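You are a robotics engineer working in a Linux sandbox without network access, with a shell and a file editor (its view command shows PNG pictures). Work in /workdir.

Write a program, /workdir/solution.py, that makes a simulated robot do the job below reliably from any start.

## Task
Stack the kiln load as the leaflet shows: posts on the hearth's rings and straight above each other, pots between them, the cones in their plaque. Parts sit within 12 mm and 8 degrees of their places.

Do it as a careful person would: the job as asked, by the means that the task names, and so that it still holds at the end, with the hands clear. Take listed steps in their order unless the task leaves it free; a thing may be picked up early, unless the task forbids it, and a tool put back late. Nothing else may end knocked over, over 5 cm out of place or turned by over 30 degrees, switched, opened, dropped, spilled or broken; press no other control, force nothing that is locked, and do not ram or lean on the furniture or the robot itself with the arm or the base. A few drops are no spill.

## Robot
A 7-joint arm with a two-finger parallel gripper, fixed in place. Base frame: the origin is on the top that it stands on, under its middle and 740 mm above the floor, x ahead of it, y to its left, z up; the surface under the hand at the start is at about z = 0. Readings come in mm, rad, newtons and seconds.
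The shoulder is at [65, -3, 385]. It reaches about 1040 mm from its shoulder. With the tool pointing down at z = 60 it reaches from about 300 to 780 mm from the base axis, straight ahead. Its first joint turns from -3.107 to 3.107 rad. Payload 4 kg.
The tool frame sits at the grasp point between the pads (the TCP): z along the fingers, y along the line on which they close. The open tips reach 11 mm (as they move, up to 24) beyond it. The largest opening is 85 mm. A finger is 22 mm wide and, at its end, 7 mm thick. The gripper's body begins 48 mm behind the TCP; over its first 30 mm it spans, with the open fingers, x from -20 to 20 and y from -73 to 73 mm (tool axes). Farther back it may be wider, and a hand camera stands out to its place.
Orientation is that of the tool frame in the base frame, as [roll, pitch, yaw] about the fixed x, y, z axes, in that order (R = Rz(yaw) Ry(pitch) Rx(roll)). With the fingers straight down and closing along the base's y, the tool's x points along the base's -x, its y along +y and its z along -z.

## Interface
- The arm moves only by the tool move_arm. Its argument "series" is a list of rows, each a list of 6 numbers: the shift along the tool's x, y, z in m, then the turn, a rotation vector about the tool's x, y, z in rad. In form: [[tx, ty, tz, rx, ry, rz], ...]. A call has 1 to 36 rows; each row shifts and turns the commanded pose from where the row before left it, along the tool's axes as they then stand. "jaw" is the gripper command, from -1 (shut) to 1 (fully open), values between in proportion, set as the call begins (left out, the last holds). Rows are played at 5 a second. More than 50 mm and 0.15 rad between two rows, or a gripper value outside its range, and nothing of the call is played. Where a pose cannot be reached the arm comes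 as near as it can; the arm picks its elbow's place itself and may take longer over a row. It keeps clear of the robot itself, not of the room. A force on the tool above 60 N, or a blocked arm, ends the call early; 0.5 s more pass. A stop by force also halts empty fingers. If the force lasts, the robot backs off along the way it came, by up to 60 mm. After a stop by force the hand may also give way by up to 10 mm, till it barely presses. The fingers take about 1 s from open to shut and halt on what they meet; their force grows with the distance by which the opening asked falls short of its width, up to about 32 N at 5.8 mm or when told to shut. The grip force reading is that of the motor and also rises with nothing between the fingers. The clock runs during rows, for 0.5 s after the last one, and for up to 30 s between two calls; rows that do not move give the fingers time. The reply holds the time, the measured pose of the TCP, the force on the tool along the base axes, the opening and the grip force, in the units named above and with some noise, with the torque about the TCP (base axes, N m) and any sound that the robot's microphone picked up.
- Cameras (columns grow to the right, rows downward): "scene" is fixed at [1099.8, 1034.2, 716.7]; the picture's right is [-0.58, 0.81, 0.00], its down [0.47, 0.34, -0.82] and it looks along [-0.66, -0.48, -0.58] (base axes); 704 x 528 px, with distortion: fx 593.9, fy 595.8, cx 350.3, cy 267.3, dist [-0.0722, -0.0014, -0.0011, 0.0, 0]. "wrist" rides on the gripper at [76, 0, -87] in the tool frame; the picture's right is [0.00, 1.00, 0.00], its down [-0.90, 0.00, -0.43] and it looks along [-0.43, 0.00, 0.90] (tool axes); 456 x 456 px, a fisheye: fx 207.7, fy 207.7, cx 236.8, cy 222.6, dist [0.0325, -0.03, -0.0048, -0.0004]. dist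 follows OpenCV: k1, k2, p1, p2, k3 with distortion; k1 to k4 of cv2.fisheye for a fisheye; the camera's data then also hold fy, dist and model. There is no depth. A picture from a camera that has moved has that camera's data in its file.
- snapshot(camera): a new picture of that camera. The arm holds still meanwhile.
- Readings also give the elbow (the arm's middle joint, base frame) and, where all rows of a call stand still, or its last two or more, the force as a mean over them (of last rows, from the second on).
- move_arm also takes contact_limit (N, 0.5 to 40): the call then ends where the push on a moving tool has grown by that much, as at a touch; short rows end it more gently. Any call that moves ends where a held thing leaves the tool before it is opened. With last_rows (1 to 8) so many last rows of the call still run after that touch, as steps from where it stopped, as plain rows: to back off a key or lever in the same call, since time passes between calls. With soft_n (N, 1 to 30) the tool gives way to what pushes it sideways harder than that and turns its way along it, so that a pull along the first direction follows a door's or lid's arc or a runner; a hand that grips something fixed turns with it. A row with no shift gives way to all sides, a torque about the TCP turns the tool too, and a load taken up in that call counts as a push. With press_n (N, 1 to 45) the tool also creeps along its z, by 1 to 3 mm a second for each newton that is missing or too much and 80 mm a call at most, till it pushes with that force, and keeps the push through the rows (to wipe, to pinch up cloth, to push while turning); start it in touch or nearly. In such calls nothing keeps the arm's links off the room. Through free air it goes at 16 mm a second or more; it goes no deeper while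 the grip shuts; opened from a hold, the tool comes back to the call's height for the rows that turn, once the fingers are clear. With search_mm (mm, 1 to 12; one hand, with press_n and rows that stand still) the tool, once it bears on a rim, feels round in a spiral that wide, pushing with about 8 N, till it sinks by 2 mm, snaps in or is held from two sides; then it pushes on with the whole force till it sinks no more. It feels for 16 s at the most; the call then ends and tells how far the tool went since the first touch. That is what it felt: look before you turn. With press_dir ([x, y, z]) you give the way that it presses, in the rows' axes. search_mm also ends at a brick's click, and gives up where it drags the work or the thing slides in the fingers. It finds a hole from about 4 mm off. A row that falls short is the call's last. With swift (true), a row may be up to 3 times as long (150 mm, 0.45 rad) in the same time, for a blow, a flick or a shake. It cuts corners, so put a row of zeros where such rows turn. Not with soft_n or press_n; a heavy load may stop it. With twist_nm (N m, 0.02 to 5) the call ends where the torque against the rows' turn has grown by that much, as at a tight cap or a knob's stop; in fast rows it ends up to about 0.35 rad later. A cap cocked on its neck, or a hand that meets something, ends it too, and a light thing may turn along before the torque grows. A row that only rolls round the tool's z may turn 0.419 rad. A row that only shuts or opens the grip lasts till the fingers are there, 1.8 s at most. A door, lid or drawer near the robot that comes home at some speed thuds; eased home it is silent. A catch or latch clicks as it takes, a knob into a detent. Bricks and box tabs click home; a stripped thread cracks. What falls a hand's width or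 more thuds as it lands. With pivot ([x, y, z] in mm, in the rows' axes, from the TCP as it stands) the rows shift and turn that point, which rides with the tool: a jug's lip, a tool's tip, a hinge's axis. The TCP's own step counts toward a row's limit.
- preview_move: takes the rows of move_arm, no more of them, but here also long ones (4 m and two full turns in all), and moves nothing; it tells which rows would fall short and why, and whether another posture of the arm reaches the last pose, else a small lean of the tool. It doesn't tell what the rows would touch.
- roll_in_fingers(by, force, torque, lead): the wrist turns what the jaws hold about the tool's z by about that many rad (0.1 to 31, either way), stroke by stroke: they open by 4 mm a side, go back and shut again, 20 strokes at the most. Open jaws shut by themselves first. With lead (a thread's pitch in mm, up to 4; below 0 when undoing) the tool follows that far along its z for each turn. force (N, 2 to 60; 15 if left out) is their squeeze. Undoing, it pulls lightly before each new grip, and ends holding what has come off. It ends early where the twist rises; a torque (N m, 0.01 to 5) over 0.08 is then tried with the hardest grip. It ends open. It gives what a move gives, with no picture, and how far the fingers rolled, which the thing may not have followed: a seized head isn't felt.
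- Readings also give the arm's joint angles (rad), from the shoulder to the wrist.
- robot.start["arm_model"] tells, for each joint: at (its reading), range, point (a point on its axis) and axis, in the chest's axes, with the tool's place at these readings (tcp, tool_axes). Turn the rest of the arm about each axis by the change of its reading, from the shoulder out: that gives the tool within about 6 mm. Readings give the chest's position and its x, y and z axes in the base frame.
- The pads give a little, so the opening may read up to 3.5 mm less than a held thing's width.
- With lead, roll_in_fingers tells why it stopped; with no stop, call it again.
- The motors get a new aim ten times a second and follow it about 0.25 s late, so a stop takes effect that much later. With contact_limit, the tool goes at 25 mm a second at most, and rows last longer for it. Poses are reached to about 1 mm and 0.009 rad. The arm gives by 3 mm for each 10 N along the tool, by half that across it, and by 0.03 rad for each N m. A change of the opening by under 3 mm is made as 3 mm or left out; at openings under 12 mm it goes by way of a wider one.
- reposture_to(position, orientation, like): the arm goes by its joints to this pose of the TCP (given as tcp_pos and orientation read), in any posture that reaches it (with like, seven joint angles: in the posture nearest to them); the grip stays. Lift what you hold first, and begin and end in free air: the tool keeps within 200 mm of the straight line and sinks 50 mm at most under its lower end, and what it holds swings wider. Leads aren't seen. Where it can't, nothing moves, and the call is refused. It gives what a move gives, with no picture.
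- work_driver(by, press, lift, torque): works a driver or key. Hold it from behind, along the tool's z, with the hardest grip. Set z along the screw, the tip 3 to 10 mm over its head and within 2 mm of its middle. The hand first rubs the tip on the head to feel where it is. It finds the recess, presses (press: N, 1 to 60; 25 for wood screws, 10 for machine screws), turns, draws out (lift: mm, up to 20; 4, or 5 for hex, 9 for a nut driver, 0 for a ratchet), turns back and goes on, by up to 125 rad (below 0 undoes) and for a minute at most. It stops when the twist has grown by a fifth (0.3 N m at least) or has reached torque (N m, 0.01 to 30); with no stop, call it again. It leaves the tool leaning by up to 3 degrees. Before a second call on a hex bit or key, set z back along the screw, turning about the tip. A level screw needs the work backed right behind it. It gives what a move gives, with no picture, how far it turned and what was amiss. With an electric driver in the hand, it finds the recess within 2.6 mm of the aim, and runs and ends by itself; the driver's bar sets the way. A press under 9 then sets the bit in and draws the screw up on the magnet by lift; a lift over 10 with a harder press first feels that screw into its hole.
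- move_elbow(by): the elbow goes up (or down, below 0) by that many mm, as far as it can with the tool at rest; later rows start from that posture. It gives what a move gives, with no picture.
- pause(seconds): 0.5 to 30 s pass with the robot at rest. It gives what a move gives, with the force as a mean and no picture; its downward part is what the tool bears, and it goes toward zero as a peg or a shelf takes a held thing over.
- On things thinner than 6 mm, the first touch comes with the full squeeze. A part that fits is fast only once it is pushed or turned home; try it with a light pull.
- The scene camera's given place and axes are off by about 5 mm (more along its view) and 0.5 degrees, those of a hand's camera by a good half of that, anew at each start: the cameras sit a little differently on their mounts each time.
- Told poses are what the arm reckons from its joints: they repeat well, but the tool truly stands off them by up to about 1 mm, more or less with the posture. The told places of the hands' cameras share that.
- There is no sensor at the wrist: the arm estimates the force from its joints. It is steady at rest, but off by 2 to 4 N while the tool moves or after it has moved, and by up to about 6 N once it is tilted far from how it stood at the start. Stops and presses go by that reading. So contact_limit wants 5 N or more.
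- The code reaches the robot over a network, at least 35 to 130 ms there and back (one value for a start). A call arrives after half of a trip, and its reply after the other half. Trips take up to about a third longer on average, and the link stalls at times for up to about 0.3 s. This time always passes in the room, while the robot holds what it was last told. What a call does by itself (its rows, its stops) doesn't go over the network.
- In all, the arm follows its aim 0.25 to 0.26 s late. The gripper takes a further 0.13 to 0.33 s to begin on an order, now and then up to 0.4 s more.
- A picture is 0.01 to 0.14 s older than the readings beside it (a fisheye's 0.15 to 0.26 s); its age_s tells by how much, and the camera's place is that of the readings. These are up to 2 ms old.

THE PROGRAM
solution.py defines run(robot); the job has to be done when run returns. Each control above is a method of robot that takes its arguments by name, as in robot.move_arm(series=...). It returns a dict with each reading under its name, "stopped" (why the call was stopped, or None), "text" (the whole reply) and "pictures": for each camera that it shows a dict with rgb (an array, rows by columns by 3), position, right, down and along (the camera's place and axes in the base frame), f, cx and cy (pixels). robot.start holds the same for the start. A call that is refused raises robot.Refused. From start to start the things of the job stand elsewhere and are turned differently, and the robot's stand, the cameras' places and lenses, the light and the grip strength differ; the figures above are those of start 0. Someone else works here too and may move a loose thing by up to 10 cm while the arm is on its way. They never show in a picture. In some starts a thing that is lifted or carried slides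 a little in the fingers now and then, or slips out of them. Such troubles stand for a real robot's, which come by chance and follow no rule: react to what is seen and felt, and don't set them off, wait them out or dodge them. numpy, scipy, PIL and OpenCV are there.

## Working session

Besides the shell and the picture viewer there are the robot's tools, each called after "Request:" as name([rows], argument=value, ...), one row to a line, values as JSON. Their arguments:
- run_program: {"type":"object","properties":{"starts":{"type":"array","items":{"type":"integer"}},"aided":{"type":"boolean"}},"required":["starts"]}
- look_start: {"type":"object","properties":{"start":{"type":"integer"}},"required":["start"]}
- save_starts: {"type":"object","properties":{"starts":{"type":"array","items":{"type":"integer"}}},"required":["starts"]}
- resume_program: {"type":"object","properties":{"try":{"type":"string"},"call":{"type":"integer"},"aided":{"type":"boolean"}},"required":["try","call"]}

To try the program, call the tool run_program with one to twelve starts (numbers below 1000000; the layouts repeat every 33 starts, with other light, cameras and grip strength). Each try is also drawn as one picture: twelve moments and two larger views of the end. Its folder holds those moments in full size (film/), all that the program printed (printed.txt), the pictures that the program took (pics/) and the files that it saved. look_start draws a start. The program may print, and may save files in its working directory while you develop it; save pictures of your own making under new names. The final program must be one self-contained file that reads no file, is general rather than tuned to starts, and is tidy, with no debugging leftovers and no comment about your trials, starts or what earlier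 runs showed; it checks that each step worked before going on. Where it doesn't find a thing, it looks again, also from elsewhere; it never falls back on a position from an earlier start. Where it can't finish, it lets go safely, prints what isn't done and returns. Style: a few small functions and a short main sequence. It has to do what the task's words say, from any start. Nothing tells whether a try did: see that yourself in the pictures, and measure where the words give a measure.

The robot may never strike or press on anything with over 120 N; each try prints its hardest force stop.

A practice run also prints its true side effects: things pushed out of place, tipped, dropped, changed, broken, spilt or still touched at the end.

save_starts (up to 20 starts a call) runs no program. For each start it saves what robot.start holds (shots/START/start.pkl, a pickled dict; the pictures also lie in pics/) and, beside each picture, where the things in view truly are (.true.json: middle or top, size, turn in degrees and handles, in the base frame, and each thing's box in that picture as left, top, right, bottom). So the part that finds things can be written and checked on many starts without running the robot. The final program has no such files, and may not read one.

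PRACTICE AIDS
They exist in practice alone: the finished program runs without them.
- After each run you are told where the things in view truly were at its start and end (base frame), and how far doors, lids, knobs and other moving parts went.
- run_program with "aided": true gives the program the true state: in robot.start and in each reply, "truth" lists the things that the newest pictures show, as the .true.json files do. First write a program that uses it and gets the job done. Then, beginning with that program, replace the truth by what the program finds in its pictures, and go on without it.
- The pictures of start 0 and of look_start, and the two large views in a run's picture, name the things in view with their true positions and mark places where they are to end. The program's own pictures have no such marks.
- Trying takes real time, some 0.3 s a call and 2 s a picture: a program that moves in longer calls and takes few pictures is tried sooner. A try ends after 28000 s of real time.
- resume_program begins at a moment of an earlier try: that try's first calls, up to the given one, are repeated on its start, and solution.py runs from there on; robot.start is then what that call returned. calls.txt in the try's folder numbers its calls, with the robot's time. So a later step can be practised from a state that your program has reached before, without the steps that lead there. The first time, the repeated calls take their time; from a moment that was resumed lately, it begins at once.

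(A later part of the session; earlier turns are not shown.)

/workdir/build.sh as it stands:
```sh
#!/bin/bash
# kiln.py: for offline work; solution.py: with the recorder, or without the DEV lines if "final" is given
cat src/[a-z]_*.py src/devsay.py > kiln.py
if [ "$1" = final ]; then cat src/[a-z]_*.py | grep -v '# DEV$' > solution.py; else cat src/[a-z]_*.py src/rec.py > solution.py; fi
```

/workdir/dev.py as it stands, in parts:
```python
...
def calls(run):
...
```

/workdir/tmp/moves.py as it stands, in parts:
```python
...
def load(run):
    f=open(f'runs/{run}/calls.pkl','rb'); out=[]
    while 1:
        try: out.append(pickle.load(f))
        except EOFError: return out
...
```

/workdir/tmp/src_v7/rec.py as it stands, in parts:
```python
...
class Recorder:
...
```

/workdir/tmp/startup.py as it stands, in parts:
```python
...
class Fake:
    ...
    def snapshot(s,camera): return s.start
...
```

```bash
cd /workdir; cat src/f_job.py src/rec.py
```

```text
# ---------------------------------------------------------------- keeping track

OVERHEAD = (0, -20, 90, 0)      # the hand's x, y, heading and tilt, from the hearth
LOOKOUTS = [[(-230, 0, 100, 0), (-60, 150, 10, 0), OVERHEAD, (210, 10, 45, 15)],
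            [(-300, 100, 60, 0), (-150, -40, 150, 0), (60, 120, 45, 15), (260, -80, 0, 15)]]
CLEAR_FIT = 0.7                 # a fit that is good enough to show that a part has shifted
CAMERA_FREEDOM = np.array([3, 3, 3, 0.006, 0.006, 0.006])


def fills(thing, place):
    """Whether the thing sits well at the place."""
    offset, repeat = inv(place.pose) @ thing.pose, thing.kind.repeat
    twist = np.radians((bearing(offset[:3, 0]) + repeat / 2) % repeat - repeat / 2) if repeat else 0
    return thing.kind is place.kind and thing.upright and max(norm(offset[:3, 3]), abs(twist) * thing.kind.radius) < 6


def refit(thing, views, trust=0.0):
    """Brings a thing's pose up to date if the fit is better than trust. False if the views show it not to be about there."""
    kind, views = thing.kind, [view for view in views if unit(view.pose[:3, 3] - thing.middle)[2] > 0.35]
    if match(thing, views)[2] < 0.5:
        return True
    free = freedom(kind) if thing.upright else freedom(kind, rise=2, tilt=0.1)
    guesses = [thing.pose @ turn("z", yaw) for yaw in ((0, -20, 20) if kind in CONES else (0,))]
    seen = best_fit(kind, guesses, views, free)
    if quality(seen, views) < 0.8:
        guesses = [step @ pose for step in ring_of_shifts(9) for pose in guesses]
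        other = best_fit(kind, guesses + [seen.pose @ kind.flip] * bool(kind.mouth), views, free)
        seen = other if quality(other, views) > max(quality(seen, views) + 0.15, 0.6) else seen
    say('   refit', thing.kind.name, (seen.pose - thing.pose)[:3, 3], round(np.degrees(norm(rotvec(inv(thing.pose) @ seen.pose))), 1), np.array(match(seen, views)), seen.pose[:3, 3])  # DEV
    least = 0.3 if kind in CONES else 0.45
    if quality(seen, views) > max(least, trust):
        thing.pose = seen.pose
    return quality(seen, views) > least


class Bench:
    """The robot at its work, with what it knows of the things round it."""

    def __init__(self, robot):
        self.robot, self.arm, self.camera = robot, Arm(robot), Camera()
        self.fixtures, self.things, self.load = [TABLE, *ROBOT_STAND], [], []
        self.hearth = self.board = self.blocks = None

    def scenery(self, without=None):
        return self.fixtures + [thing for thing in self.things if thing is not without]

    def undone(self):
        return [place for place in self.load if not any(fills(thing, place) for thing in self.things)]

    def loose(self):
        return [thing for thing in self.things if not any(fills(thing, place) for place in self.load)]

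    def look(self):
        picture = self.robot.snapshot(camera="wrist")["pictures"]["wrist"]
        say('   picture', self.robot.count, 't', self.arm.reading['clock'])  # DEV
        return View(picture, self.camera, self.arm.measured, self.arm.width)

    def travel(self, goal, opening=0, carried=None):
        """Goes over everything to above the goal, with the carried thing or with room to open the fingers."""
        arm = self.arm
        balls = (load_balls(arm.width, carried.kind, inv(carried.pose) @ arm.pose) if carried
                 else load_balls(max(arm.width, opening)))
        way = route(arm, arm.joints[4], arm.pose, goal, balls, self.scenery(carried))
        if way is None:
            raise Trouble("no free way")
        raised, (first, *postures) = way
        if apart(raised, arm.pose) > 1:
            arm.go(raised)
        for posture in [first] * int(np.abs(first - arm.joints).max() > 0.4) + postures:
            arm.swing(posture)

    def survey(self, lookouts):
        views = []
        for x, y, heading, tilt in lookouts:
            with suppress(Trouble):
                self.travel(self.hearth.pose @ shift(x, y, 260) @ aim(heading, tilt), opening=85)
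                self.arm.go(self.arm.pose, opening=85)
                views.append(self.look())
        return views

    def locate_hearth(self, scene, view):
        """By the scene camera's picture; else by a new one, or by the wrist camera from one side to the other."""
        hearth = find_hearth([scene]) or find_hearth([View(self.robot.snapshot(camera="scene")["pictures"]["scene"], Camera())])
        views = [view]
        for heading in () if hearth else (75, 45, 15):
            self.travel(turn("z", heading) @ shift(500, 0, 380) @ aim(0))
            self.arm.go(self.arm.pose)
            views.append(self.look())
        self.hearth = hearth or find_hearth(views)
        if self.hearth is None:
            raise Trouble("the hearth was not found")

    def get_bearings(self):
        """Finds the hearth and the leaflet, learns how the wrist camera sits, and finds the parts."""
        scene = View(self.robot.start["pictures"]["scene"], Camera())
        views = [View(self.robot.start["pictures"]["wrist"], self.camera, self.arm.measured, self.arm.width)]
        self.arm.get_ready()
        self.locate_hearth(scene, views[0])
        self.fixtures.append(fixture(box(800, 250, 265), self.hearth.pose @ shift(0, -350, -BOARD)))    # for the leaflet
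        views += self.survey(LOOKOUTS[0])
        adjust([self.hearth], views, freedom(HEARTH), camera_freedom=CAMERA_FREEDOM, reaches=(12, 10, 8, 6, 4, 3, 2, 2))
        self.furnish(views, scene)
        self.take_stock(views)
        adjust([self.hearth, *(thing for thing in self.things if thing.upright)], views, freedom(HEARTH),
               camera_freedom=CAMERA_FREEDOM, reaches=(3, 2, 2, 1.5, 1.5))
        self.furnish(views, scene)
        say('hearth', self.hearth.pose[:3, 3], bearing(self.hearth.pose[:3, 0]), 'camera', self.camera.offset[:3, 3], rotvec(self.camera.offset) * 1000, self.camera.cast)  # DEV
        self.account_for_all(views)

    def furnish(self, views, scene):
        """Sets out what goes with the hearth, and takes the light's colour from the board."""
        self.board, *self.blocks = ware_board(self.hearth.pose)
        self.fixtures = [TABLE, *ROBOT_STAND, self.hearth, self.board, *self.blocks, find_leaflet(views + [scene], self.hearth)]
        self.load = kiln_load(self.hearth.pose)
        points = apply(self.board.pose, list(product(range(-420, 421, 20), range(-150, 151, 20), [BOARD])))
        tints = [sample(view.tints, view.project(points))[view.shows(view.project(points))] for view in views]
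        self.camera.cast = np.median(np.vstack(tints), axis=0) - BOARD_TINT

    def showing(self, thing, views):
        """The views in which nothing stands before the thing."""
        top = apply(thing.pose, (0, 0, 0.8 * thing.kind.height))
        return [view for view in views if not any(other.distance(np.linspace(top, view.pose[:3, 3], 60)).min() < 3
                                                  for other in self.scenery(thing))]

    def top_of(self, base):
        """The base, or the highest shelf over it."""
        shelves = [thing for thing in self.things if thing.kind is SHELF and base.under(thing.middle)]
        return max([base, *shelves], key=lambda thing: thing.top)

    def floors(self, kind):
        """What a loose part of the kind may be on. Posts and sockets count as a small floor for the part due there."""
        raised = self.blocks if kind is SHELF else [self.top_of(base) for base in (self.hearth, *self.blocks)]
        due = [place for place in self.undone()[:1] if place.kind is kind and kind in (SHELF, *CONES)]
        return [self.board, *raised, *(fixture(box(50, 50, 1), place.pose @ shift(z=-1)) for place in due)]

    def take_stock(self, views):
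        """Checks the parts that are built in, and finds the others anew."""
        loose = self.loose()
        self.things = [thing for thing in self.things
                       if thing not in loose and refit(thing, self.showing(thing, views), CLEAR_FIT)]
        for kind in PARTS:
            missing = kind.count - sum(thing.kind is kind for thing in self.things)
            for thing in find_parts(kind, missing, views, self.floors(kind), self.scenery()) if missing else []:
                say('   found', kind.name, thing.middle, round(lean(thing.pose)), round(quality(thing, views), 2))  # DEV
                self.things.append(thing)

    def account_for_all(self, views=None):
        """Takes stock, and again from elsewhere if a part is missing."""
        views = views or self.survey(LOOKOUTS[0])
        self.take_stock(views)
        if len(self.things) < len(self.load):
            with suppress(Trouble):
                self.arm.get_ready()
            self.take_stock(views + self.survey(LOOKOUTS[1]))

    def check(self, view):
        """Makes sure that the parts nearby which the view shows are still where they were."""
        for thing in self.things:
            if norm(thing.middle - view.pose[:3, 3]) < 300 and self.showing(thing, [view]):
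                edges, _, shown = match(thing, [view])
                if shown > 0.8 and edges < 0.25 and not refit(thing, [view], CLEAR_FIT):
                    raise Trouble(f"a {thing.kind.name} has moved")


# ---------------------------------------------------------------- choosing what to do

def spots_aside(bench, thing):
    """Free places for a part: upright on the board or on a block; for a fallen one also stages on its way there."""
    kind, points = thing.kind, apply(bench.board.pose, list(product(range(-400, 401, 40), range(-120, 121, 40), [BOARD + 20])))
    room = np.min([other.distance(points) for other in bench.scenery() if other.top > BOARD + 1], axis=0) - kind.radius
    costs = norm(points - thing.middle, axis=1) + 2 * np.maximum(norm(points, axis=1) - 650, 0) - 4 * np.minimum(room, 60)
    on_board = []
    for _ in range(5):
        best = points[np.argmin(costs + 1000 * (room < 20))]
        on_board.append(shift(*best[:2], BOARD))
        costs[norm(points - best, axis=1) < 110] = np.inf
    on_blocks = [block.pose @ turn("z", yaw) @ shift(0, 15, bench.top_of(block).top - BOARD)
                 for block, yaw in product(bench.blocks, range(0, 360, 90))
                 if all(other.kind is SHELF or not block.under(other.middle) for other in bench.things)]
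    ways = [(-90, lean(thing.pose))] * int(thing.fallen)
    ways = [(yaw, kind.lies) for yaw in (90, 20, 160) if thing.inverted] + ways
    lying = [tipped(kind, spot[:3, 3], bearing(spot[:3, 3]) + yaw, tilt, bench.board) for yaw, tilt in ways for spot in on_board]
    return [Thing(kind, pose) for pose in on_board + on_blocks + lying]


def choose_move(bench, skip):
    """The leaflet's next step if it can be done; else a part is stood up or put aside to make way for it."""
    place, loose = bench.undone()[0], bench.loose()
    if place.kind in CONES:
        sockets = apply(next(thing for thing in bench.things if thing.kind is PLAQUE).pose, SOCKETS)[:, :2]
        place.pose[:2, 3] = min(sockets, key=lambda socket: norm(socket - place.pose[:2, 3]))
    strays = [thing for thing in loose if bench.hearth.under(thing.middle)]
    wanted = strays or [thing for thing in loose if thing.kind is place.kind]
    if place.kind is SHELF:
        wanted = sorted(wanted, key=lambda shelf: norm(shelf.middle))[-1:]
    ready = [thing for thing in wanted if thing.kind is place.kind and not thing.fallen]
    say('STEP', place.kind.name, place.pose[:3, 3], len(strays), len(wanted), len(ready))  # DEV
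    move = plan_move(bench.arm, ready, place, bench.scenery(), skip)
    neighbours = [other for thing in wanted for other in (bench.things if strays else loose)
                  if other.distance(thing.corners).min() < 50 and other.top > thing.corners[:, 2].min() + 5]
    aside = (plan_move(bench.arm, [thing], spot, bench.scenery(), skip) for thing in dict.fromkeys(wanted + neighbours)
             if thing.kind is not SHELF for spot in spots_aside(bench, thing))
    move = move or next(filter(None, aside), None)
    if move is None:
        raise Trouble(f"no {place.kind.name} was found that can be brought to its place")
    return move


# ---------------------------------------------------------------- the job

def take_aim(bench, move, poses):
    """Looks at the part from the poses and shifts the grasp to suit. False if the hand has no room there."""
    thing, expected, views = move.thing, move.thing.pose, []
    for pose in poses:
        bench.arm.go(pose, step=20, opening=move.hold.opening)
        views.append(bench.look())
    if not refit(thing, views):
        raise Trouble(f"the {thing.kind.name} is not where it was")
    bench.check(views[-1])
    move.grasp = thing.pose @ inv(expected) @ move.grasp
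    ways = np.array([move.grasp, *way_out(move.grasp)])
    return gaps(ways, hand_balls(move.hold.opening), bench.scenery(thing)).min() > 0


def pick_up(bench, move):
    """Closes in on the part, grips it and lifts it off. False if the move has to be planned anew."""
    arm, thing, hold, hover = bench.arm, move.thing, move.hold, way_out(move.grasp)[-1]
    bench.travel(hover, opening=hold.opening)
    beside = [] if thing.upright else [shift(z=18) @ hover @ shift(y=side) for side in (-35, 35)]
    if not take_aim(bench, move, [pose for pose in beside if arm.slack(arm.postures(pose[None])) > 0.1] or [hover]):
        return False
    arm.go(way_out(move.grasp)[-1])
    if not take_aim(bench, move, way_out(move.grasp)[:1]):
        return False
    arm.go(way_out(move.grasp)[0], move.grasp, step=5, contact_limit=10)
    arm.play([], opening=0)
    say('   grip', arm.width, arm.reading['grip_force'], arm.reading['ft_force'], (inv(move.grasp) @ arm.measured)[:3, 3])  # DEV
    if thing.kind is not SHELF and abs(arm.width - hold.width) > 4:
        arm.go(opening=hold.opening)
        raise Trouble(f"the fingers missed the {thing.kind.name}")
    arm.go(*lift_off(thing, move.grasp), step=15)
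    thing.pose = arm.pose @ inv(hold.carrying)
    say('   lifted', arm.width, arm.reading['mean force'])  # DEV
    DROP(bench, move, 'lifted')  # DEV
    return True


def lower(arm, kind, release):
    """Lowers the held part till it stands. A cone is tried here and there till it goes deeper than its socket's rim."""
    arm.go(shift(z=ABOVE) @ release)
    goals, rim = [release], 6.5
    if kind in CONES and release[2, 3] > CARRY_LEVEL:
        goals += [step @ release for step in (*ring_of_shifts(1.3), np.eye(4), *ring_of_shifts(2.6))]
    for goal in goals:
        if goal is not release:
            arm.go(shift(z=9) @ arm.pose, shift(z=arm.pose[2, 3] + 9 - goal[2, 3]) @ goal)
        touched = arm.feel_down(shift(z=-6 if kind is SHELF else -12) @ goal)
        height = (arm.measured - release)[2, 3]
        rim = max(rim, height)
        say('   touch', (arm.measured - release)[:3, 3], arm.reading['ft_force'], touched, arm.width)  # DEV
        if kind is SHELF and arm.holding and height < 6:
            return arm.go(release)
        if touched and arm.holding and (len(goals) == 1 or height < rim - 3.5):
            return None
    raise Trouble(f"the {kind.name} did not come to stand")


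def check_grip(arm, move):
    if abs(arm.width - move.hold.width) > 4:
        raise Trouble(f"the {move.thing.kind.name} is not held as it should be")


def set_down(bench, move):
    """Carries the part to its place, lets go once it stands there, and looks at it."""
    arm, thing = bench.arm, move.thing
    check_grip(arm, move)
    bench.travel(shift(z=ABOVE) @ move.release, carried=thing)
    DROP(bench, move, 'carried')  # DEV
    check_grip(arm, move)
    lower(arm, thing.kind, move.release)
    arm.go(opening=move.hold.release)
    thing.pose = move.goal
    near, hover = way_out(arm.pose)
    arm.go(near, near, hover, step=20)
    for view in bench.survey([OVERHEAD]) if thing.kind is SHELF else [bench.look()]:
        if not refit(thing, [view], CLEAR_FIT * (thing.kind in CONES)):
            raise Trouble(f"the {thing.kind.name} is not where it was put")
        bench.check(view)


def let_go(bench, move):
    """Puts back what the fingers still hold, and backs off."""
    arm = bench.arm
    if arm.holding:
        move.thing.pose = arm.pose @ inv(move.hold.carrying)
        with suppress(Trouble):
            bench.travel(lift_off(move.thing, move.grasp)[-1], carried=move.thing)
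    if arm.holding:
        arm.feel_down(shift(z=-arm.pose[2, 3]) @ arm.pose)
        arm.play([], opening=move.hold.opening)
    arm.play(through([arm.pose, *way_out(arm.pose)], 20))


def build(bench):
    """Does move after move; after trouble it takes stock, and gives up if that keeps happening."""
    troubles = 0
    for _ in range(2 * len(bench.load)):
        move = None
        try:
            move = choose_move(bench, skip=5 * max(troubles - 1, 0))
            say('   from', move.thing.kind.name, move.thing.pose[:3, 3], 'to', move.goal[:3, 3], 'tilt', round(180 - lean(move.grasp)), round(180 - lean(move.release)), 'width', move.hold.width)  # DEV
            if pick_up(bench, move):
                set_down(bench, move)
                troubles = 0
            if not bench.undone():
                bench.take_stock(bench.survey(LOOKOUTS[0][1::-1]))
        except Trouble as trouble:
            troubles += 1
            print(f"Looking again: {trouble}.")
            say('TROUBLE', trouble, bench.robot.count)  # DEV
            if move:
                let_go(bench, move)
            bench.account_for_all()
        if troubles > 4 or not bench.undone():
            return


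def run(robot):
    robot = Recorder(robot); np.set_printoptions(precision=2, suppress=True, linewidth=200)  # DEV
    bench = Bench(robot)
    try:
        bench.get_bearings()
        build(bench)
    except Trouble as trouble:
        print(f"Not begun: {trouble}.")
    else:
        missing = ", ".join(place.kind.name for place in bench.undone())
        print(f"Not in place: {missing}." if missing else "The kiln load is stacked.")


# ---- development recorder
import pickle as _pk, time as _time
_LOG = open('log.txt', 'w')
def say(*a): print(*a, file=_LOG, flush=True)
class Recorder:
    def __init__(s, robot):
        s.robot, s.start, s.Refused, s.file = robot, robot.start, robot.Refused, open('calls.pkl', 'wb')
        s.count = -1
        s.keep('start', {}, robot.start)
    def keep(s, name, kw, r):
        s.count += 1
        _pk.dump((name, kw, {**r, 'pictures': {c: {k: v for k, v in p.items() if k != 'rgb'} for c, p in r.get('pictures', {}).items()}}), s.file); s.file.flush()
    def __getattr__(s, name):
        def call(**kw):
            r = getattr(s.robot, name)(**kw); s.keep(name, kw, r); return r
        return call

KEYS = {0: 1099.8, 2: 771.2, 3: 475.3, 4: 651.5, 5: 905.9, 6: 828.0, 7: 463.7, 8: 329.6, 9: 666.7, 10: 394.0, 11: 486.2, 12: 559.9, 13: 440.2, 14: 93.0, 15: 823.4, 16: 322.5, 17: 475.7, 18: 747.1, 19: 708.4, 20: 108.9, 21: 422.6, 22: 267.7, 23: 779.5, 24: 408.5, 25: 1069.0, 26: 545.3, 27: 95.4, 28: 263.3, 29: 551.8, 30: 436.1, 31: -80.3, 32: 587.8, 34: 479.2}
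SCHEDULE = {}
_seen = {}
def DROP(bench, move, when):
    n = {v: k for k, v in KEYS.items()}.get(round(float(bench.robot.start['pictures']['scene']['position'][0]), 1))
    key = move.thing.kind.name, when
    _seen[key] = _seen.get(key, 0) + 1
    how = SCHEDULE.get(n, {}).get((*key, _seen[key]))
    if not how: return
    arm = bench.arm; say('DROP', n, key, how)
    if 'off' in how: move.release = shift(*how['off']) @ move.release; return
    if 'down' in how: arm.go(shift(z=how['down']) @ move.release)
    arm.go(shift(*how.get('by', (0, 0, 0))) @ arm.pose)
    arm.go(arm.pose @ turn('y', how.get('tilt', 0)), step=20)
    arm.go(opening=move.hold.opening); arm.go(shift(z=60) @ arm.pose); arm.go(opening=0)
_run = run
def run(robot):
    try: _run(robot)
    except Exception:
        import traceback; say(traceback.format_exc()); print('CRASH')

_state = {}
_init, _play, _pick = Bench.__init__, Arm.play, pick_up
def _init2(s, robot): _init(s, robot); _state['bench'] = s
def pick_up(bench, move): _state['move'] = move; return _pick(bench, move)
def _play2(s, poses, opening=None, **k):
    b, m = _state['bench'], _state.get('move')
    obs = b.scenery(m.thing if m else None)
    g = gaps(np.array([s.pose] + poses), hand_balls(s.width if not opening else opening), obs).min(1)
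    if g.min() < 2: say('   GAP', round(g.min(), 1), obs[g.argmin()].kind.name, 'with', m and m.thing.kind.name, 'call', b.robot.count + 1)
    return _play(s, poses, opening, **k)
Bench.__init__, Arm.play = _init2, _play2
```

```bash
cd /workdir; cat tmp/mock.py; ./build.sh
```

```text
import sys,warnings; warnings.filterwarnings('ignore')
from dev import *
import kiln
LAY=pickle.load(open('tmp/layouts.pkl','rb'))
class Mock:
    def __init__(s,n): s.start=lib.load(n)
def world(n):
    d=LAY[n]; H=Thing(HEARTH,d['H']); things=[Thing(PARTS[i],p) for i,p in d['things'] if not(PARTS[i] is ORANGE and apply(inv(H.pose),p[:3,3])[1]<0)]
    if not any(t.kind is ORANGE for t in things): things.append(Thing(ORANGE,H.pose@shift(-275,140,0)))
    fx=[TABLE,*ROBOT_STAND,H,*ware_board(H.pose),Thing(LEAFLET,d['L'])]
    return H,things,fx
def goto(a,goal,balls,obs):
    r=route(a,a.joints[4],a.pose,goal,balls,obs); a.reading={**a.reading,'joint angles':a.postures(goal[None],r[1][-1,4])[0]}; a.pose=goal
    return a.forward(r[1])[0][:,2,3].round(),np.abs(np.diff(r[1],axis=0)).max(1).sum().round(1)
def line_to(a,goal): a.reading={**a.reading,'joint angles':a.postures(goal[None],a.joints[4])[0]}; a.pose=goal
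def sim(n,verbose=False):
    H,things,fx=world(n); a=Arm(Mock(n)); done=[]; t0=time.time(); notes=[]
    rk=[]; kiln.say=lambda *x: rk.append(x[1]) if x[0]=='route' else 0
    cnt=[0]; old=kiln.rehearse
    def reh(*x): cnt[0]+=1; return old(*x)
    kiln.rehearse=reh
    goto(a,H.pose@shift(210,10,260)@aim(45,15),load_balls(85),fx+things)
    for place in kiln_load(H.pose):
        cnt[0]=0; rk.clear(); t1=time.time()
        sp=[t for t in things if t.kind is place.kind and t not in done]
        if place.kind is SHELF: sp=[max(sp,key=lambda t:norm(t.pose[:2,3]))]
        m=plan_move(a,sp,place,fx+things)
        if m is None:
            notes.append(f'FAIL {place.kind.name}'); t=next(t for t in things if t.kind is place.kind and t not in done); t.pose=place.pose; done.append(t); continue
        others=[t for t in fx+things if t is not m.thing]; near,hover=way_out(m.grasp); rel=m.release
        r1=goto(a,hover,load_balls(max(a.width,m.hold.opening)),fx+things); line_to(a,m.grasp); q1=a.joints; line_to(a,lift_off(m.thing,m.grasp)[-1])
        r2=goto(a,shift(z=ABOVE)@rel,load_balls(m.hold.width,place.kind,m.hold.carrying),others); line_to(a,rel); q2=a.joints; line_to(a,way_out(rel)[-1])
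        a.reading['gripper_width']=m.hold.release
        g1=gaps(np.array([m.grasp,near]),hand_balls(m.hold.opening),others).min(); g2=gaps(np.array([rel,way_out(rel)[0]]),hand_balls(m.hold.release),others).min()
        line=f"{place.kind.name} at {m.thing.pose[:2,3].round()} tilt {180-lean(m.grasp):.0f}/{180-lean(rel):.0f} az {(bearing(m.grasp[:3,2])+180-bearing(H.pose[:3,0]))%360:.0f}/{(bearing(rel[:3,2])+180-bearing(H.pose[:3,0]))%360:.0f} gap {g1:.0f}/{g2:.0f} tries {cnt[0]} r{rk[-2:]} {r2[0] if place.kind is SHELF else ''}"
        if verbose: print(line,f'w {m.hold.width} {r1} {r2}',q1,q2,f'{time.time()-t1:.1f}s',flush=True)
        elif cnt[0]>1 or (min(g1,g2)<5 and place.kind not in CONES+[PLAQUE]) or place.kind is SHELF or 180-lean(rel)>40: notes.append(line)
        m.thing.pose=m.goal; done.append(m.thing)
    kiln.rehearse=old
    print(n,f'{time.time()-t0:.0f}s','; '.join(notes),flush=True)
if __name__=='__main__':
    for n in sys.argv[1:]: sim(int(n),len(sys.argv)==2)
```

```bash
cd /workdir; export OMP_NUM_THREADS=1 OPENBLAS_NUM_THREADS=1; (timeout 560 python tmp/mock.py 0 2 3 4 5 6 7 8 9 10 11 12 13 14 15 16 17 > tmp/m1.txt 2>&1 &) ; timeout 560 python tmp/mock.py 18 19 20 21 22 23 24 25 26 27 28 29 30 31 32 34 > tmp/m2.txt 2>&1; sleep 15; cat tmp/m1.txt tmp/m2.txt | awk '{n=gsub(/FAIL/,"FAIL"); print $1,$2,"fails",n}' | tr '\n' ';'; echo; cat tmp/m1.txt tmp/m2.txt | grep -o 'FAIL [a-z ]*' | sort | uniq -c
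```

```text
0 14s fails 0;2 14s fails 0;3 16s fails 0;4 14s fails 0;5 13s fails 0;6 12s fails 0;7 13s fails 0;8 15s fails 0;9 12s fails 0;10 14s fails 0;11 12s fails 0;12 12s fails 0;13 13s fails 0;14 15s fails 0;15 12s fails 0;16 12s fails 0;17 12s fails 0;18 15s fails 0;19 15s fails 0;20 15s fails 0;21 17s fails 0;22 15s fails 0;23 12s fails 0;24 15s fails 0;25 12s fails 0;26 12s fails 0;27 15s fails 0;28 14s fails 0;29 12s fails 0;30 12s fails 0;31 14s fails 0;32 12s fails 0;34 13s fails 0;
```

```bash
cd /workdir; ls runs | tail -15; sed -n 105,140p runs/025_start2016/calls.txt; grep -n "TROUBLE\|STEP" runs/025_start2016/log.txt | head -20; cat dev.py | head -80
```

```text
024_start2009
024_start2010
024_start2011
025_start2004
025_start2012
025_start2013
025_start2014
025_start2015
025_start2016
025_start2017
025_start2018
025_start2019
025_start2020
025_start2021
025_start2022
105 211.3 s move_arm
106 212.4 s move_arm
107 214.8 s move_arm
108 214.9 s snapshot
109 217.4 s reposture_to
110 220.1 s reposture_to
111 222.2 s move_arm
112 222.3 s snapshot
113 223.6 s move_arm
114 225.2 s move_arm
115 225.2 s snapshot
116 228.3 s move_arm
117 230.2 s move_arm
118 231.8 s move_arm
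119 233.2 s move_arm
120 234.5 s move_arm
121 235.3 s reposture_to
122 236.2 s reposture_to
123 238.4 s move_arm
124 242.4 s reposture_to
125 245.7 s reposture_to
126 248.3 s move_arm
127 248.4 s snapshot
128 251.2 s reposture_to
129 254.0 s reposture_to
130 255.1 s move_arm
131 255.2 s snapshot
132 258.4 s reposture_to
133 261.6 s reposture_to
134 262.8 s move_arm
135 262.9 s snapshot
136 264.5 s reposture_to
137 266.1 s reposture_to
138 267.3 s move_arm
139 267.4 s snapshot
140 282.3 s reposture_to
87:STEP tall post [350.28 334.06  48.  ] 0 3 3
99:STEP tall post [407.87 433.82  48.  ] 0 2 2
111:STEP tall post [292.69 433.81  48.  ] 0 1 1
123:STEP cup [350.27 453.1   48.  ] 0 3 3
135:STEP cup [304.78 374.29  48.  ] 0 2 2
147:STEP cup [395.78 374.3   48.  ] 0 1 1
156:TROUBLE stopped in row 4: the held thing left the tool; the commanded pose is now the measured one 119
201:STEP cup [395.78 374.3   48.  ] 0 1 0
208:TROUBLE the cup is not where it was 145
255:STEP cup [395.78 374.3   48.  ] 0 1 0
262:TROUBLE the cup is not where it was 170
308:STEP cup [395.78 374.3   48.  ] 0 1 0
312:TROUBLE the arm fell short 193
313:STEP cup [395.78 374.3   48.  ] 0 0 0
315:TROUBLE no cup was found that can be brought to its place 196
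from kiln import *
import lib,json,pickle,time
from lib import save
np.set_printoptions(precision=2,suppress=True,linewidth=200)
ALL=[0]+list(range(2,33))+[34]
def tool_of(pic):
    t=shift(*pic['position']); t[:3,:3]=np.transpose([pic['right'],pic['down'],pic['along']])
    m=shift(76,0,-87); m[:3,:3]=np.transpose([[0,1,0],unit(np.array([-.9,0,-.43])),unit(np.array([-.43,0,.9]))])
    return t@inv(m)
def mkview(pic,cam=None,opening=85):
    v=View(pic,cam or Camera(),tool_of(pic),opening); v.rgb=pic['rgb']; return v
def pv(run,n,cam=None,opening=85): return mkview(lib.loadpic(f'runs/{run}/pics/{n:03d}_wrist.png'),cam,opening)
def draw(v,things,s=2,mask=True,gamma=1):
    im=cv2.resize(v.rgb,None,fx=s,fy=s,interpolation=cv2.INTER_CUBIC); im=(255*(im/255.)**gamma).astype(np.uint8)
    if mask:
        cs,_=cv2.findContours(cv2.resize((v.clear>.5).astype(np.uint8),None,fx=s,fy=s),cv2.RETR_LIST,cv2.CHAIN_APPROX_NONE); cv2.drawContours(im,cs,-1,(255,0,255))
    for t in things:
        for p in outline(t,v)[1]: cv2.circle(im,[int(round(x)) for x in (p+.5)*s-.5],1 if s>1.5 else 0,(0,255,255),-1)
    return im
def crop(v,things,n=200,pad=1.3,gamma=1):
    px=v.project(apply(things[0].pose,things[0].kind.rings.reshape(-1,3))); m=(px.max(0)+px.min(0))/2; s=n/np.ptp(px,axis=0).max()/pad
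    im=cv2.warpAffine(v.rgb,np.array([[s,0,n/2-s*m[0]],[0,s,n/2-s*m[1]]]),(n,n),flags=cv2.INTER_CUBIC); im=(255*(im/255.)**gamma).astype(np.uint8)
    for t in things:
        for p in outline(t,v)[1]: cv2.circle(im,[int(round(x)) for x in (p-m)*s+n/2],0 if n<250 else 1,(0,255,255),-1)
    return im
def sheet(name,ims,cols):
    H=max(i.shape[0] for i in ims);W=max(i.shape[1] for i in ims)
    ims=[cv2.copyMakeBorder(i,0,H-i.shape[0],0,W-i.shape[1],0) for i in ims]
    while len(ims)%cols: ims.append(ims[0]*0)
    save(name,np.vstack([np.hstack(ims[i:i+cols]) for i in range(0,len(ims),cols)]))
def text(im,t): cv2.putText(im,str(t),(3,13),0,.45,(0,0,0),3); cv2.putText(im,str(t),(3,13),0,.45,(255,255,0),1); return im
import glob,os
def calls(run):
    f=open(f'/workdir/runs/{run}/calls.pkl','rb'); out=[]; files=sorted(glob.glob(f'/workdir/runs/{run}/pics/*.png'),key=lambda p:int(os.path.basename(p).split('_')[0]))
    while 1:
        try: out.append(pickle.load(f))
        except EOFError: break
    for name,kw,r in out:
        for c,p in r['pictures'].items():
            k=next(x for x in files if x.endswith(c+'.png')); files.remove(k); p['rgb']=cv2.imread(k)[:,:,::-1].copy(); p['file']=os.path.basename(k)
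    return out
def rpose(r):
    p=shift(*r['tcp_pos']); p[:3,:3]=Rotation.from_euler('xyz',r['orientation']).as_matrix(); return p
def wviews(cs,cam):
    vs=[]
    for n,kw,r0 in cs:
        if 'tcp_pos' in r0: r=r0
        if 'wrist' in r0['pictures']:
            p=r0['pictures']['wrist']; v=View(p,cam,rpose(r),r['gripper_width']); v.rgb=p['rgb']; v.file=p['file']; v.reading=r; vs.append(v)
    return vs
NAMES={'tall kiln post':TALL,'short kiln post':SHORT,'sake cup':CUP,'sauce dish':DISH,'round kiln shelf':SHELF,'bud vase':VASE}
def true_things(s): return [(NAMES[t['name']],np.array(t['centre']),t['tilt']) for t in lib.truth(s)]
def setup(run,n=5):
    cs=calls(run); cam=Camera(); vs=wviews(cs,cam); v=mkview(cs[0][2]['pictures']['scene']); res=[]
    H=find_hearth(v); H.pose=max((H.pose@turn('z',k) for k in (0,120,240)),key=lambda p:p[:2,1]@(p[:2,3]-[60,0]))
    adjust([H],vs[:n],freedom(HEARTH),camera_freedom=np.array([3,3,3,.006,.006,.006]),reaches=(12,10,8,6,4,3,2,2))
    g=apply(H.pose,[(x,y,0) for x in range(-420,421,20) for y in range(-100,200,20)])
    cam.cast=np.median(np.vstack([sample(v.tints,v.project(g))[v.shows(v.project(g))] for v in vs[:n]]),0)-BOARD_TINT
    return cs,vs,H,v
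def wire(im,v,t,s,col=(0,255,255)):
    R=t.kind.rings; L=[np.r_[r,r[:1]] for r in R]+[R[:,i] for i in range(0,R.shape[1],max(1,R.shape[1]//4))]
    for l in L:
        P=np.vstack([np.linspace(a,b,12) for a,b in zip(l,l[1:])]); cv2.polylines(im,[((v.project(apply(t.pose,P))+.5)*s).astype(np.int32)],0,col)
    return im
class Replay:
    class Refused(Exception): pass
    def __init__(s,run): s.cs=calls(run); s.start=s.cs[0][2]; s.count=0
    def __getattr__(s,name):
        def call(**kw):
            s.count+=1
            while s.cs[s.count][0]!=name: s.count+=1
            return s.cs[s.count][2]
        return call
```

```bash
cd /workdir; python - <<'E'
import pickle
f=open('runs/025_start2016/calls.pkl','rb'); n,kw,r=pickle.load(f)
print(r.keys())
open('tmp/rec_plain.py','w').write(open('src/rec.py').read())
hack=f'''

_MODEL = {r['arm_model']!r}
_rinit = Recorder.__init__
def _rinit2(s, robot):
    class R:
        def __getattr__(_, n): return getattr(robot, n)
    r = R()
    pics = {{**robot.snapshot(camera='scene')['pictures'], **robot.snapshot(camera='wrist')['pictures']}}
    r.start = {{'arm_model': _MODEL, 'chest position': {r['chest position']!r}, **robot.start, 'pictures': pics}}
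    _rinit(s, r)
Recorder.__init__ = _rinit2
'''
open('tmp/rec_resume.py','w').write(hack)
E
./build.sh; cat tmp/rec_resume.py >> solution.py; python -c "import ast;ast.parse(open('solution.py').read())"
```

```text
dict_keys(['stopped', 'text', 'clock', 'tcp_pos', 'orientation', 'ft_force', 'moment', 'gripper_width', 'grip_force', 'joint angles', 'elbow', 'chest position', 'chest axes', 'pictures', 'arm_model'])
```

Request:
resume_program(try="025_start2016", call=126, aided=false)

```text
start 2016: the program ran to its end; ended at 932 s after 365 calls; force stops 0; side effects: none; picture: runs/026_start2016/film.png
truly, at the start (base frame, mm): tall kiln post middle [498.0, 325.0, 42.0], turned -180.0 degrees; sake cup middle [563.0, 325.0, 35.0], turned 180.0 degrees; tall kiln post middle [498.0, 400.0, 42.0], turned -180.0 degrees; sake cup middle [567.0, 468.0, 35.0], turned -13.0 degrees; tall kiln post middle [498.0, 475.0, 42.0], turned -180.0 degrees; sake cup middle [628.0, 250.0, 23.0], turned 175.0 degrees; round kiln shelf middle [700.0, 380.0, 56.0], turned -180.0 degrees; short kiln post middle [202.0, 325.0, 32.0], turned 180.0 degrees; sauce dish middle [111.0, 326.0, 26.0], turned 93.0 degrees; short kiln post middle [202.0, 400.0, 32.0], turned 180.0 degrees; sauce dish middle [137.0, 407.0, 26.0], turned -180.0 degrees; short kiln post middle [202.0, 475.0, 32.0], turned -180.0 degrees; sauce dish middle [282.0, 590.0, 26.0], turned -83.0 degrees; round kiln shelf middle [0.0, 380.0, 56.0], turned -180.0 degrees; bud vase middle [569.0, 600.0, 43.0], turned -134.0 degrees; bud vase middle [725.0, 561.0, 43.0], turned -36.0 degrees
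truly, at the end (base frame, mm): sake cup middle [305.0, 375.0, 71.0], turned -165.0 degrees; tall kiln post middle [293.0, 434.0, 78.0], turned -165.0 degrees; round kiln shelf middle [351.0, 400.0, 112.0], turned 95.0 degrees; short kiln post middle [294.0, 436.0, 136.0], turned 150.0 degrees; sauce dish middle [305.0, 375.0, 130.0], turned 150.0 degrees; round kiln shelf middle [352.0, 401.0, 160.0], turned 2.0 degrees; bud vase middle [395.0, 375.0, 195.0], turned -98.0 degrees; bud vase middle [305.0, 374.0, 195.0], turned 24.0 degrees; cone plaque middle [349.0, 444.0, 172.0], turned 180.0 degrees; yellow witness cone middle [382.0, 443.0, 204.0], turned -60.0 degrees; orange witness cone middle [348.0, 448.0, 204.0], turned -180.0 degrees; purple witness cone middle [313.0, 448.0, 204.0], turned 180.0 degrees; kiln hearth middle [350.0, 400.0, 30.0], turned -180.0 degrees; kiln ware board middle [350.0, 450.0, 26.0], turned 180.0 degrees; kiln leaflet middle [345.0, 126.0, 133.0], turned 172.0 degrees
The kiln load is stacked.
```

View /workdir/runs/026_start2016/film.png

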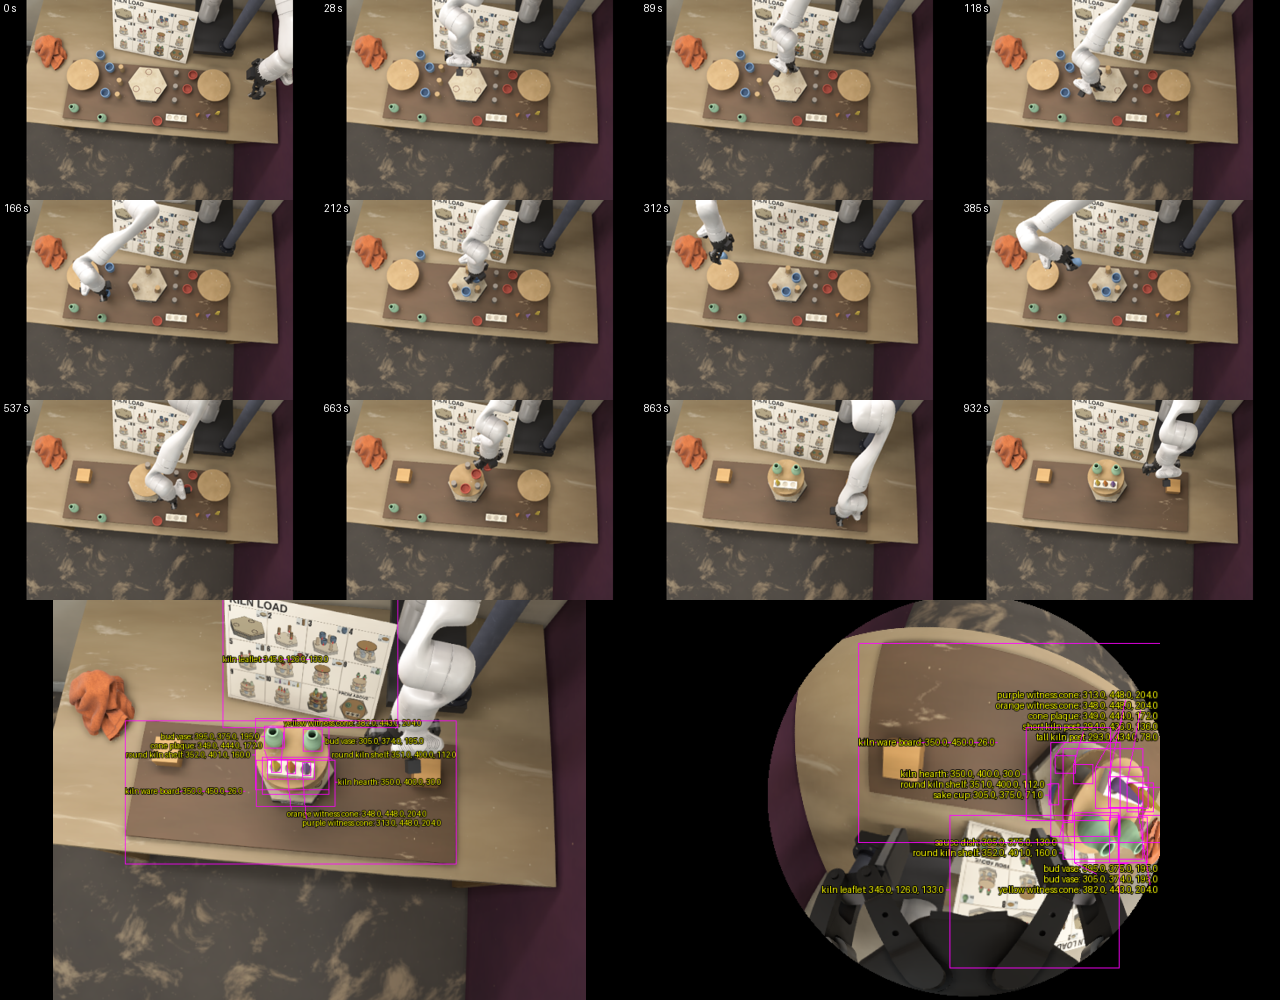

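```bash
cd /workdir; grep -n "found\|STEP\|from\|TROUBLE\|GAP" runs/026_start2016/log.txt | head -60
```

```text
11:   found shelf [  1.59 380.29  56.  ] 0 0.93
12:   found shelf [699.84 380.27  56.  ] 0 0.89
18:   found cup [351.21 453.21  71.  ] 0 0.96
19:   found cup [305.87 374.7   71.  ] 0 0.94
20:   found cup [729.73 266.18  23.  ] 0 0.59
24:   found dish [138.05 407.53  26.  ] 0 0.96
25:   found dish [111.92 327.06  26.  ] 0 0.94
26:   found dish [282.71 589.36  26.  ] 0 0.94
29:   found vase [724.35 560.69  43.  ] 0 0.95
30:   found vase [568.54 599.04  43.  ] 0 0.88
32:   found yellow cone [-27.47 523.    42.  ] 0 0.72
34:   found orange cone [ 75.94 539.81  42.  ] 0 0.69
36:   found purple cone [ 20.85 540.06  42.  ] 0 0.7
38:   found plaque [185.98 565.22  20.  ] 0 0.85
46:   found tall post [409.08 434.44  78.  ] 0 0.68
47:   found tall post [294.08 434.26  78.  ] 0 0.8
48:   found tall post [351.7  333.85  78.  ] 0 0.65
52:   found short post [202.83 475.03  32.  ] 0 0.91
53:   found short post [202.87 400.17  32.  ] 0 0.9
54:   found short post [202.88 325.42  32.  ] 0 0.87
65:   found shelf [  1.11 380.24  56.  ] 0 0.93
66:   found shelf [699.85 380.56  56.  ] 0 0.89
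68:   found cup [730.34 266.28  23.  ] 0 0.6
72:   found dish [137.7  407.54  26.  ] 0 0.96
73:   found dish [111.55 327.02  26.  ] 0 0.94
74:   found dish [282.47 589.72  26.  ] 0 0.94
77:   found vase [724.43 561.3   43.  ] 0 0.95
78:   found vase [568.54 599.66  43.  ] 0 0.89
80:   found yellow cone [-28.14 523.07  42.  ] 0 0.73
82:   found orange cone [ 75.36 539.99  42.  ] 0 0.69
84:   found purple cone [ 20.14 540.22  42.  ] 0 0.7
86:   found plaque [185.6  565.58  20.  ] 0 0.85
90:   found short post [202.53 475.18  32.  ] 0 0.91
91:   found short post [202.58 400.17  32.  ] 0 0.9
92:   found short post [202.65 325.37  32.  ] 0 0.87
93:STEP cup [395.95 374.65  48.  ] 0 1 1
95:   from cup [730.34 266.28   0.  ] to [395.95 374.65  48.  ] tilt 15 15 width 48
98:STEP cup [395.95 374.65  48.  ] 0 1 0
114:   from cup [734.81 262.5   46.  ] to [491.27 318.58  33.62] tilt 45 50 width 48
121:   GAP 0.8 fixture with cup call 42
125:STEP cup [395.95 374.65  48.  ] 0 1 0
128:   from cup [489.23 317.01  32.61] to [510.37 451.04  12.  ] tilt 21 60 width 48
139:STEP cup [395.95 374.65  48.  ] 0 1 1
141:   from cup [510.63 452.54  12.  ] to [395.95 374.65  48.  ] tilt 0 0 width 48
151:STEP shelf [350.42 400.87 108.  ] 0 1 1
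153:   from shelf [699.85 380.56  52.  ] to [350.42 400.87 108.  ] tilt 62 86 width 8
162:STEP short post [350.49 334.37 116.  ] 0 3 3
164:   from short post [202.58 400.17  12.  ] to [350.49 334.37 116.  ] tilt 0 0 width 26
171:   GAP 1.8 shelf with short post call 127
175:STEP short post [407.97 434.18 116.  ] 0 2 2
177:   from short post [202.53 475.18  12.  ] to [407.97 434.18 116.  ] tilt 15 15 width 26
184:   GAP 0.2 shelf with short post call 145
188:STEP short post [292.79 434.05 116.  ] 0 1 1
190:   from short post [202.65 325.37  12.  ] to [292.79 434.05 116.  ] tilt 15 15 width 26
197:   GAP 0.2 shelf with short post call 163
201:STEP dish [350.36 453.4  116.  ] 0 3 3
203:   from dish [282.47 589.72  12.  ] to [350.36 453.4  116.  ] tilt 0 0 width 49
210:   GAP -3.2 shelf with dish call 181
214:STEP dish [304.95 374.55 116.  ] 0 2 2
216:   from dish [137.7  407.54  12.  ] to [304.95 374.55 116.  ] tilt 0 0 width 49
```

```bash
cd /workdir; cp -r src tmp/src_v8; ./build.sh final; python - <<'E'
import ast,re,collections
s=open('solution.py').read(); t=ast.parse(s)
print(len(s.splitlines()),'lines')
for i,l in enumerate(s.splitlines(),1):
    if len(l)>120: print(i,len(l),l.strip()[:70])
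names=collections.Counter(re.findall(r'[A-Za-z_]\w*',s))
print([n for n,c in names.items() if c==1 and any(isinstance(x,(ast.FunctionDef,ast.ClassDef)) and x.name==n or isinstance(x,ast.Name) and x.id==n or isinstance(x,ast.arg) and x.arg==n for x in ast.walk(t))])
for f in ast.walk(t):
    if isinstance(f,ast.FunctionDef):
        st={x.id for x in ast.walk(f) if isinstance(x,ast.Name) and isinstance(x.ctx,ast.Store)}|{a.arg for a in f.args.args}
        ld={x.id for x in ast.walk(f) if isinstance(x,ast.Name) and isinstance(x.ctx,ast.Load)}
        if st-ld-{'_','self'}: print(f.name,st-ld)
        if f.end_lineno-f.lineno>22: print('long',f.name,f.end_lineno-f.lineno)
E
cat ed.py
```

```text
1158 lines
210 130 return ([(post, x, y, level) for x, y, _ in POST_PLACES] + [(pot, -0.7
465 123 """The best fit of a part that stands near the pose, or that leans or 
497 127 masked = [view.below(floor.top + 0.7 * shape.height, [each for each in
522 124 rim = np.array([(x, 0, 0) for x in range(-200, 201, 20)] + [(x, 0, z) 
529 125 inner, outer = (view.project((offsets[None, :, None] + np.array([apply
567 122 return shift(*self.reading["tcp_pos"]) @ spin(Rotation.from_euler("xyz
655 125 """Rises as far as it can, draws in clear of the pole, and takes the u
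700 131 tool = shift(0, 2.9 * (kind in CONES), height - nearer_base) @ aim(hea
731 125 ways = np.array([[grasp, grasp @ shift(z=-20), *way_out(grasp), *(shif
770 122 """A way over everything: the pose to rise to from start, and the post
808 123 fetch = route(arm, arm.joints[4], arm.pose, way_out(move.grasp)[-1], l
851 125 """Brings a thing's pose up to date if the fit is better than trust. F
914 128 hearth = find_hearth([scene]) or find_hearth([View(self.robot.snapshot
930 121 self.fixtures.append(fixture(box(800, 250, 265), self.hearth.pose @ sh
943 128 self.fixtures = [TABLE, *ROBOT_STAND, self.hearth, self.board, *self.b
998 127 kind, points = thing.kind, apply(bench.board.pose, list(product(range(
1000 122 costs = norm(points - thing.middle, axis=1) + 2 * np.maximum(norm(poin
1011 129 lying = [tipped(kind, spot[:3, 3], bearing(spot[:3, 3]) + yaw, tilt, b
['str', 'Exception', 'filter', 'run']
long adjust 24
long find_parts 23
def edit(p,*pairs):
    s=open(p).read()
    for a,b in pairs:
        assert s.count(a)==1,(p,a,s.count(a)); s=s.replace(a,b)
    open(p,'w').write(s)
def between(p,a,b,new):
    s=open(p).read(); i=s.index(a); j=s.index(b,i) if b else len(s); open(p,'w').write(s[:i]+new+s[j:])
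```

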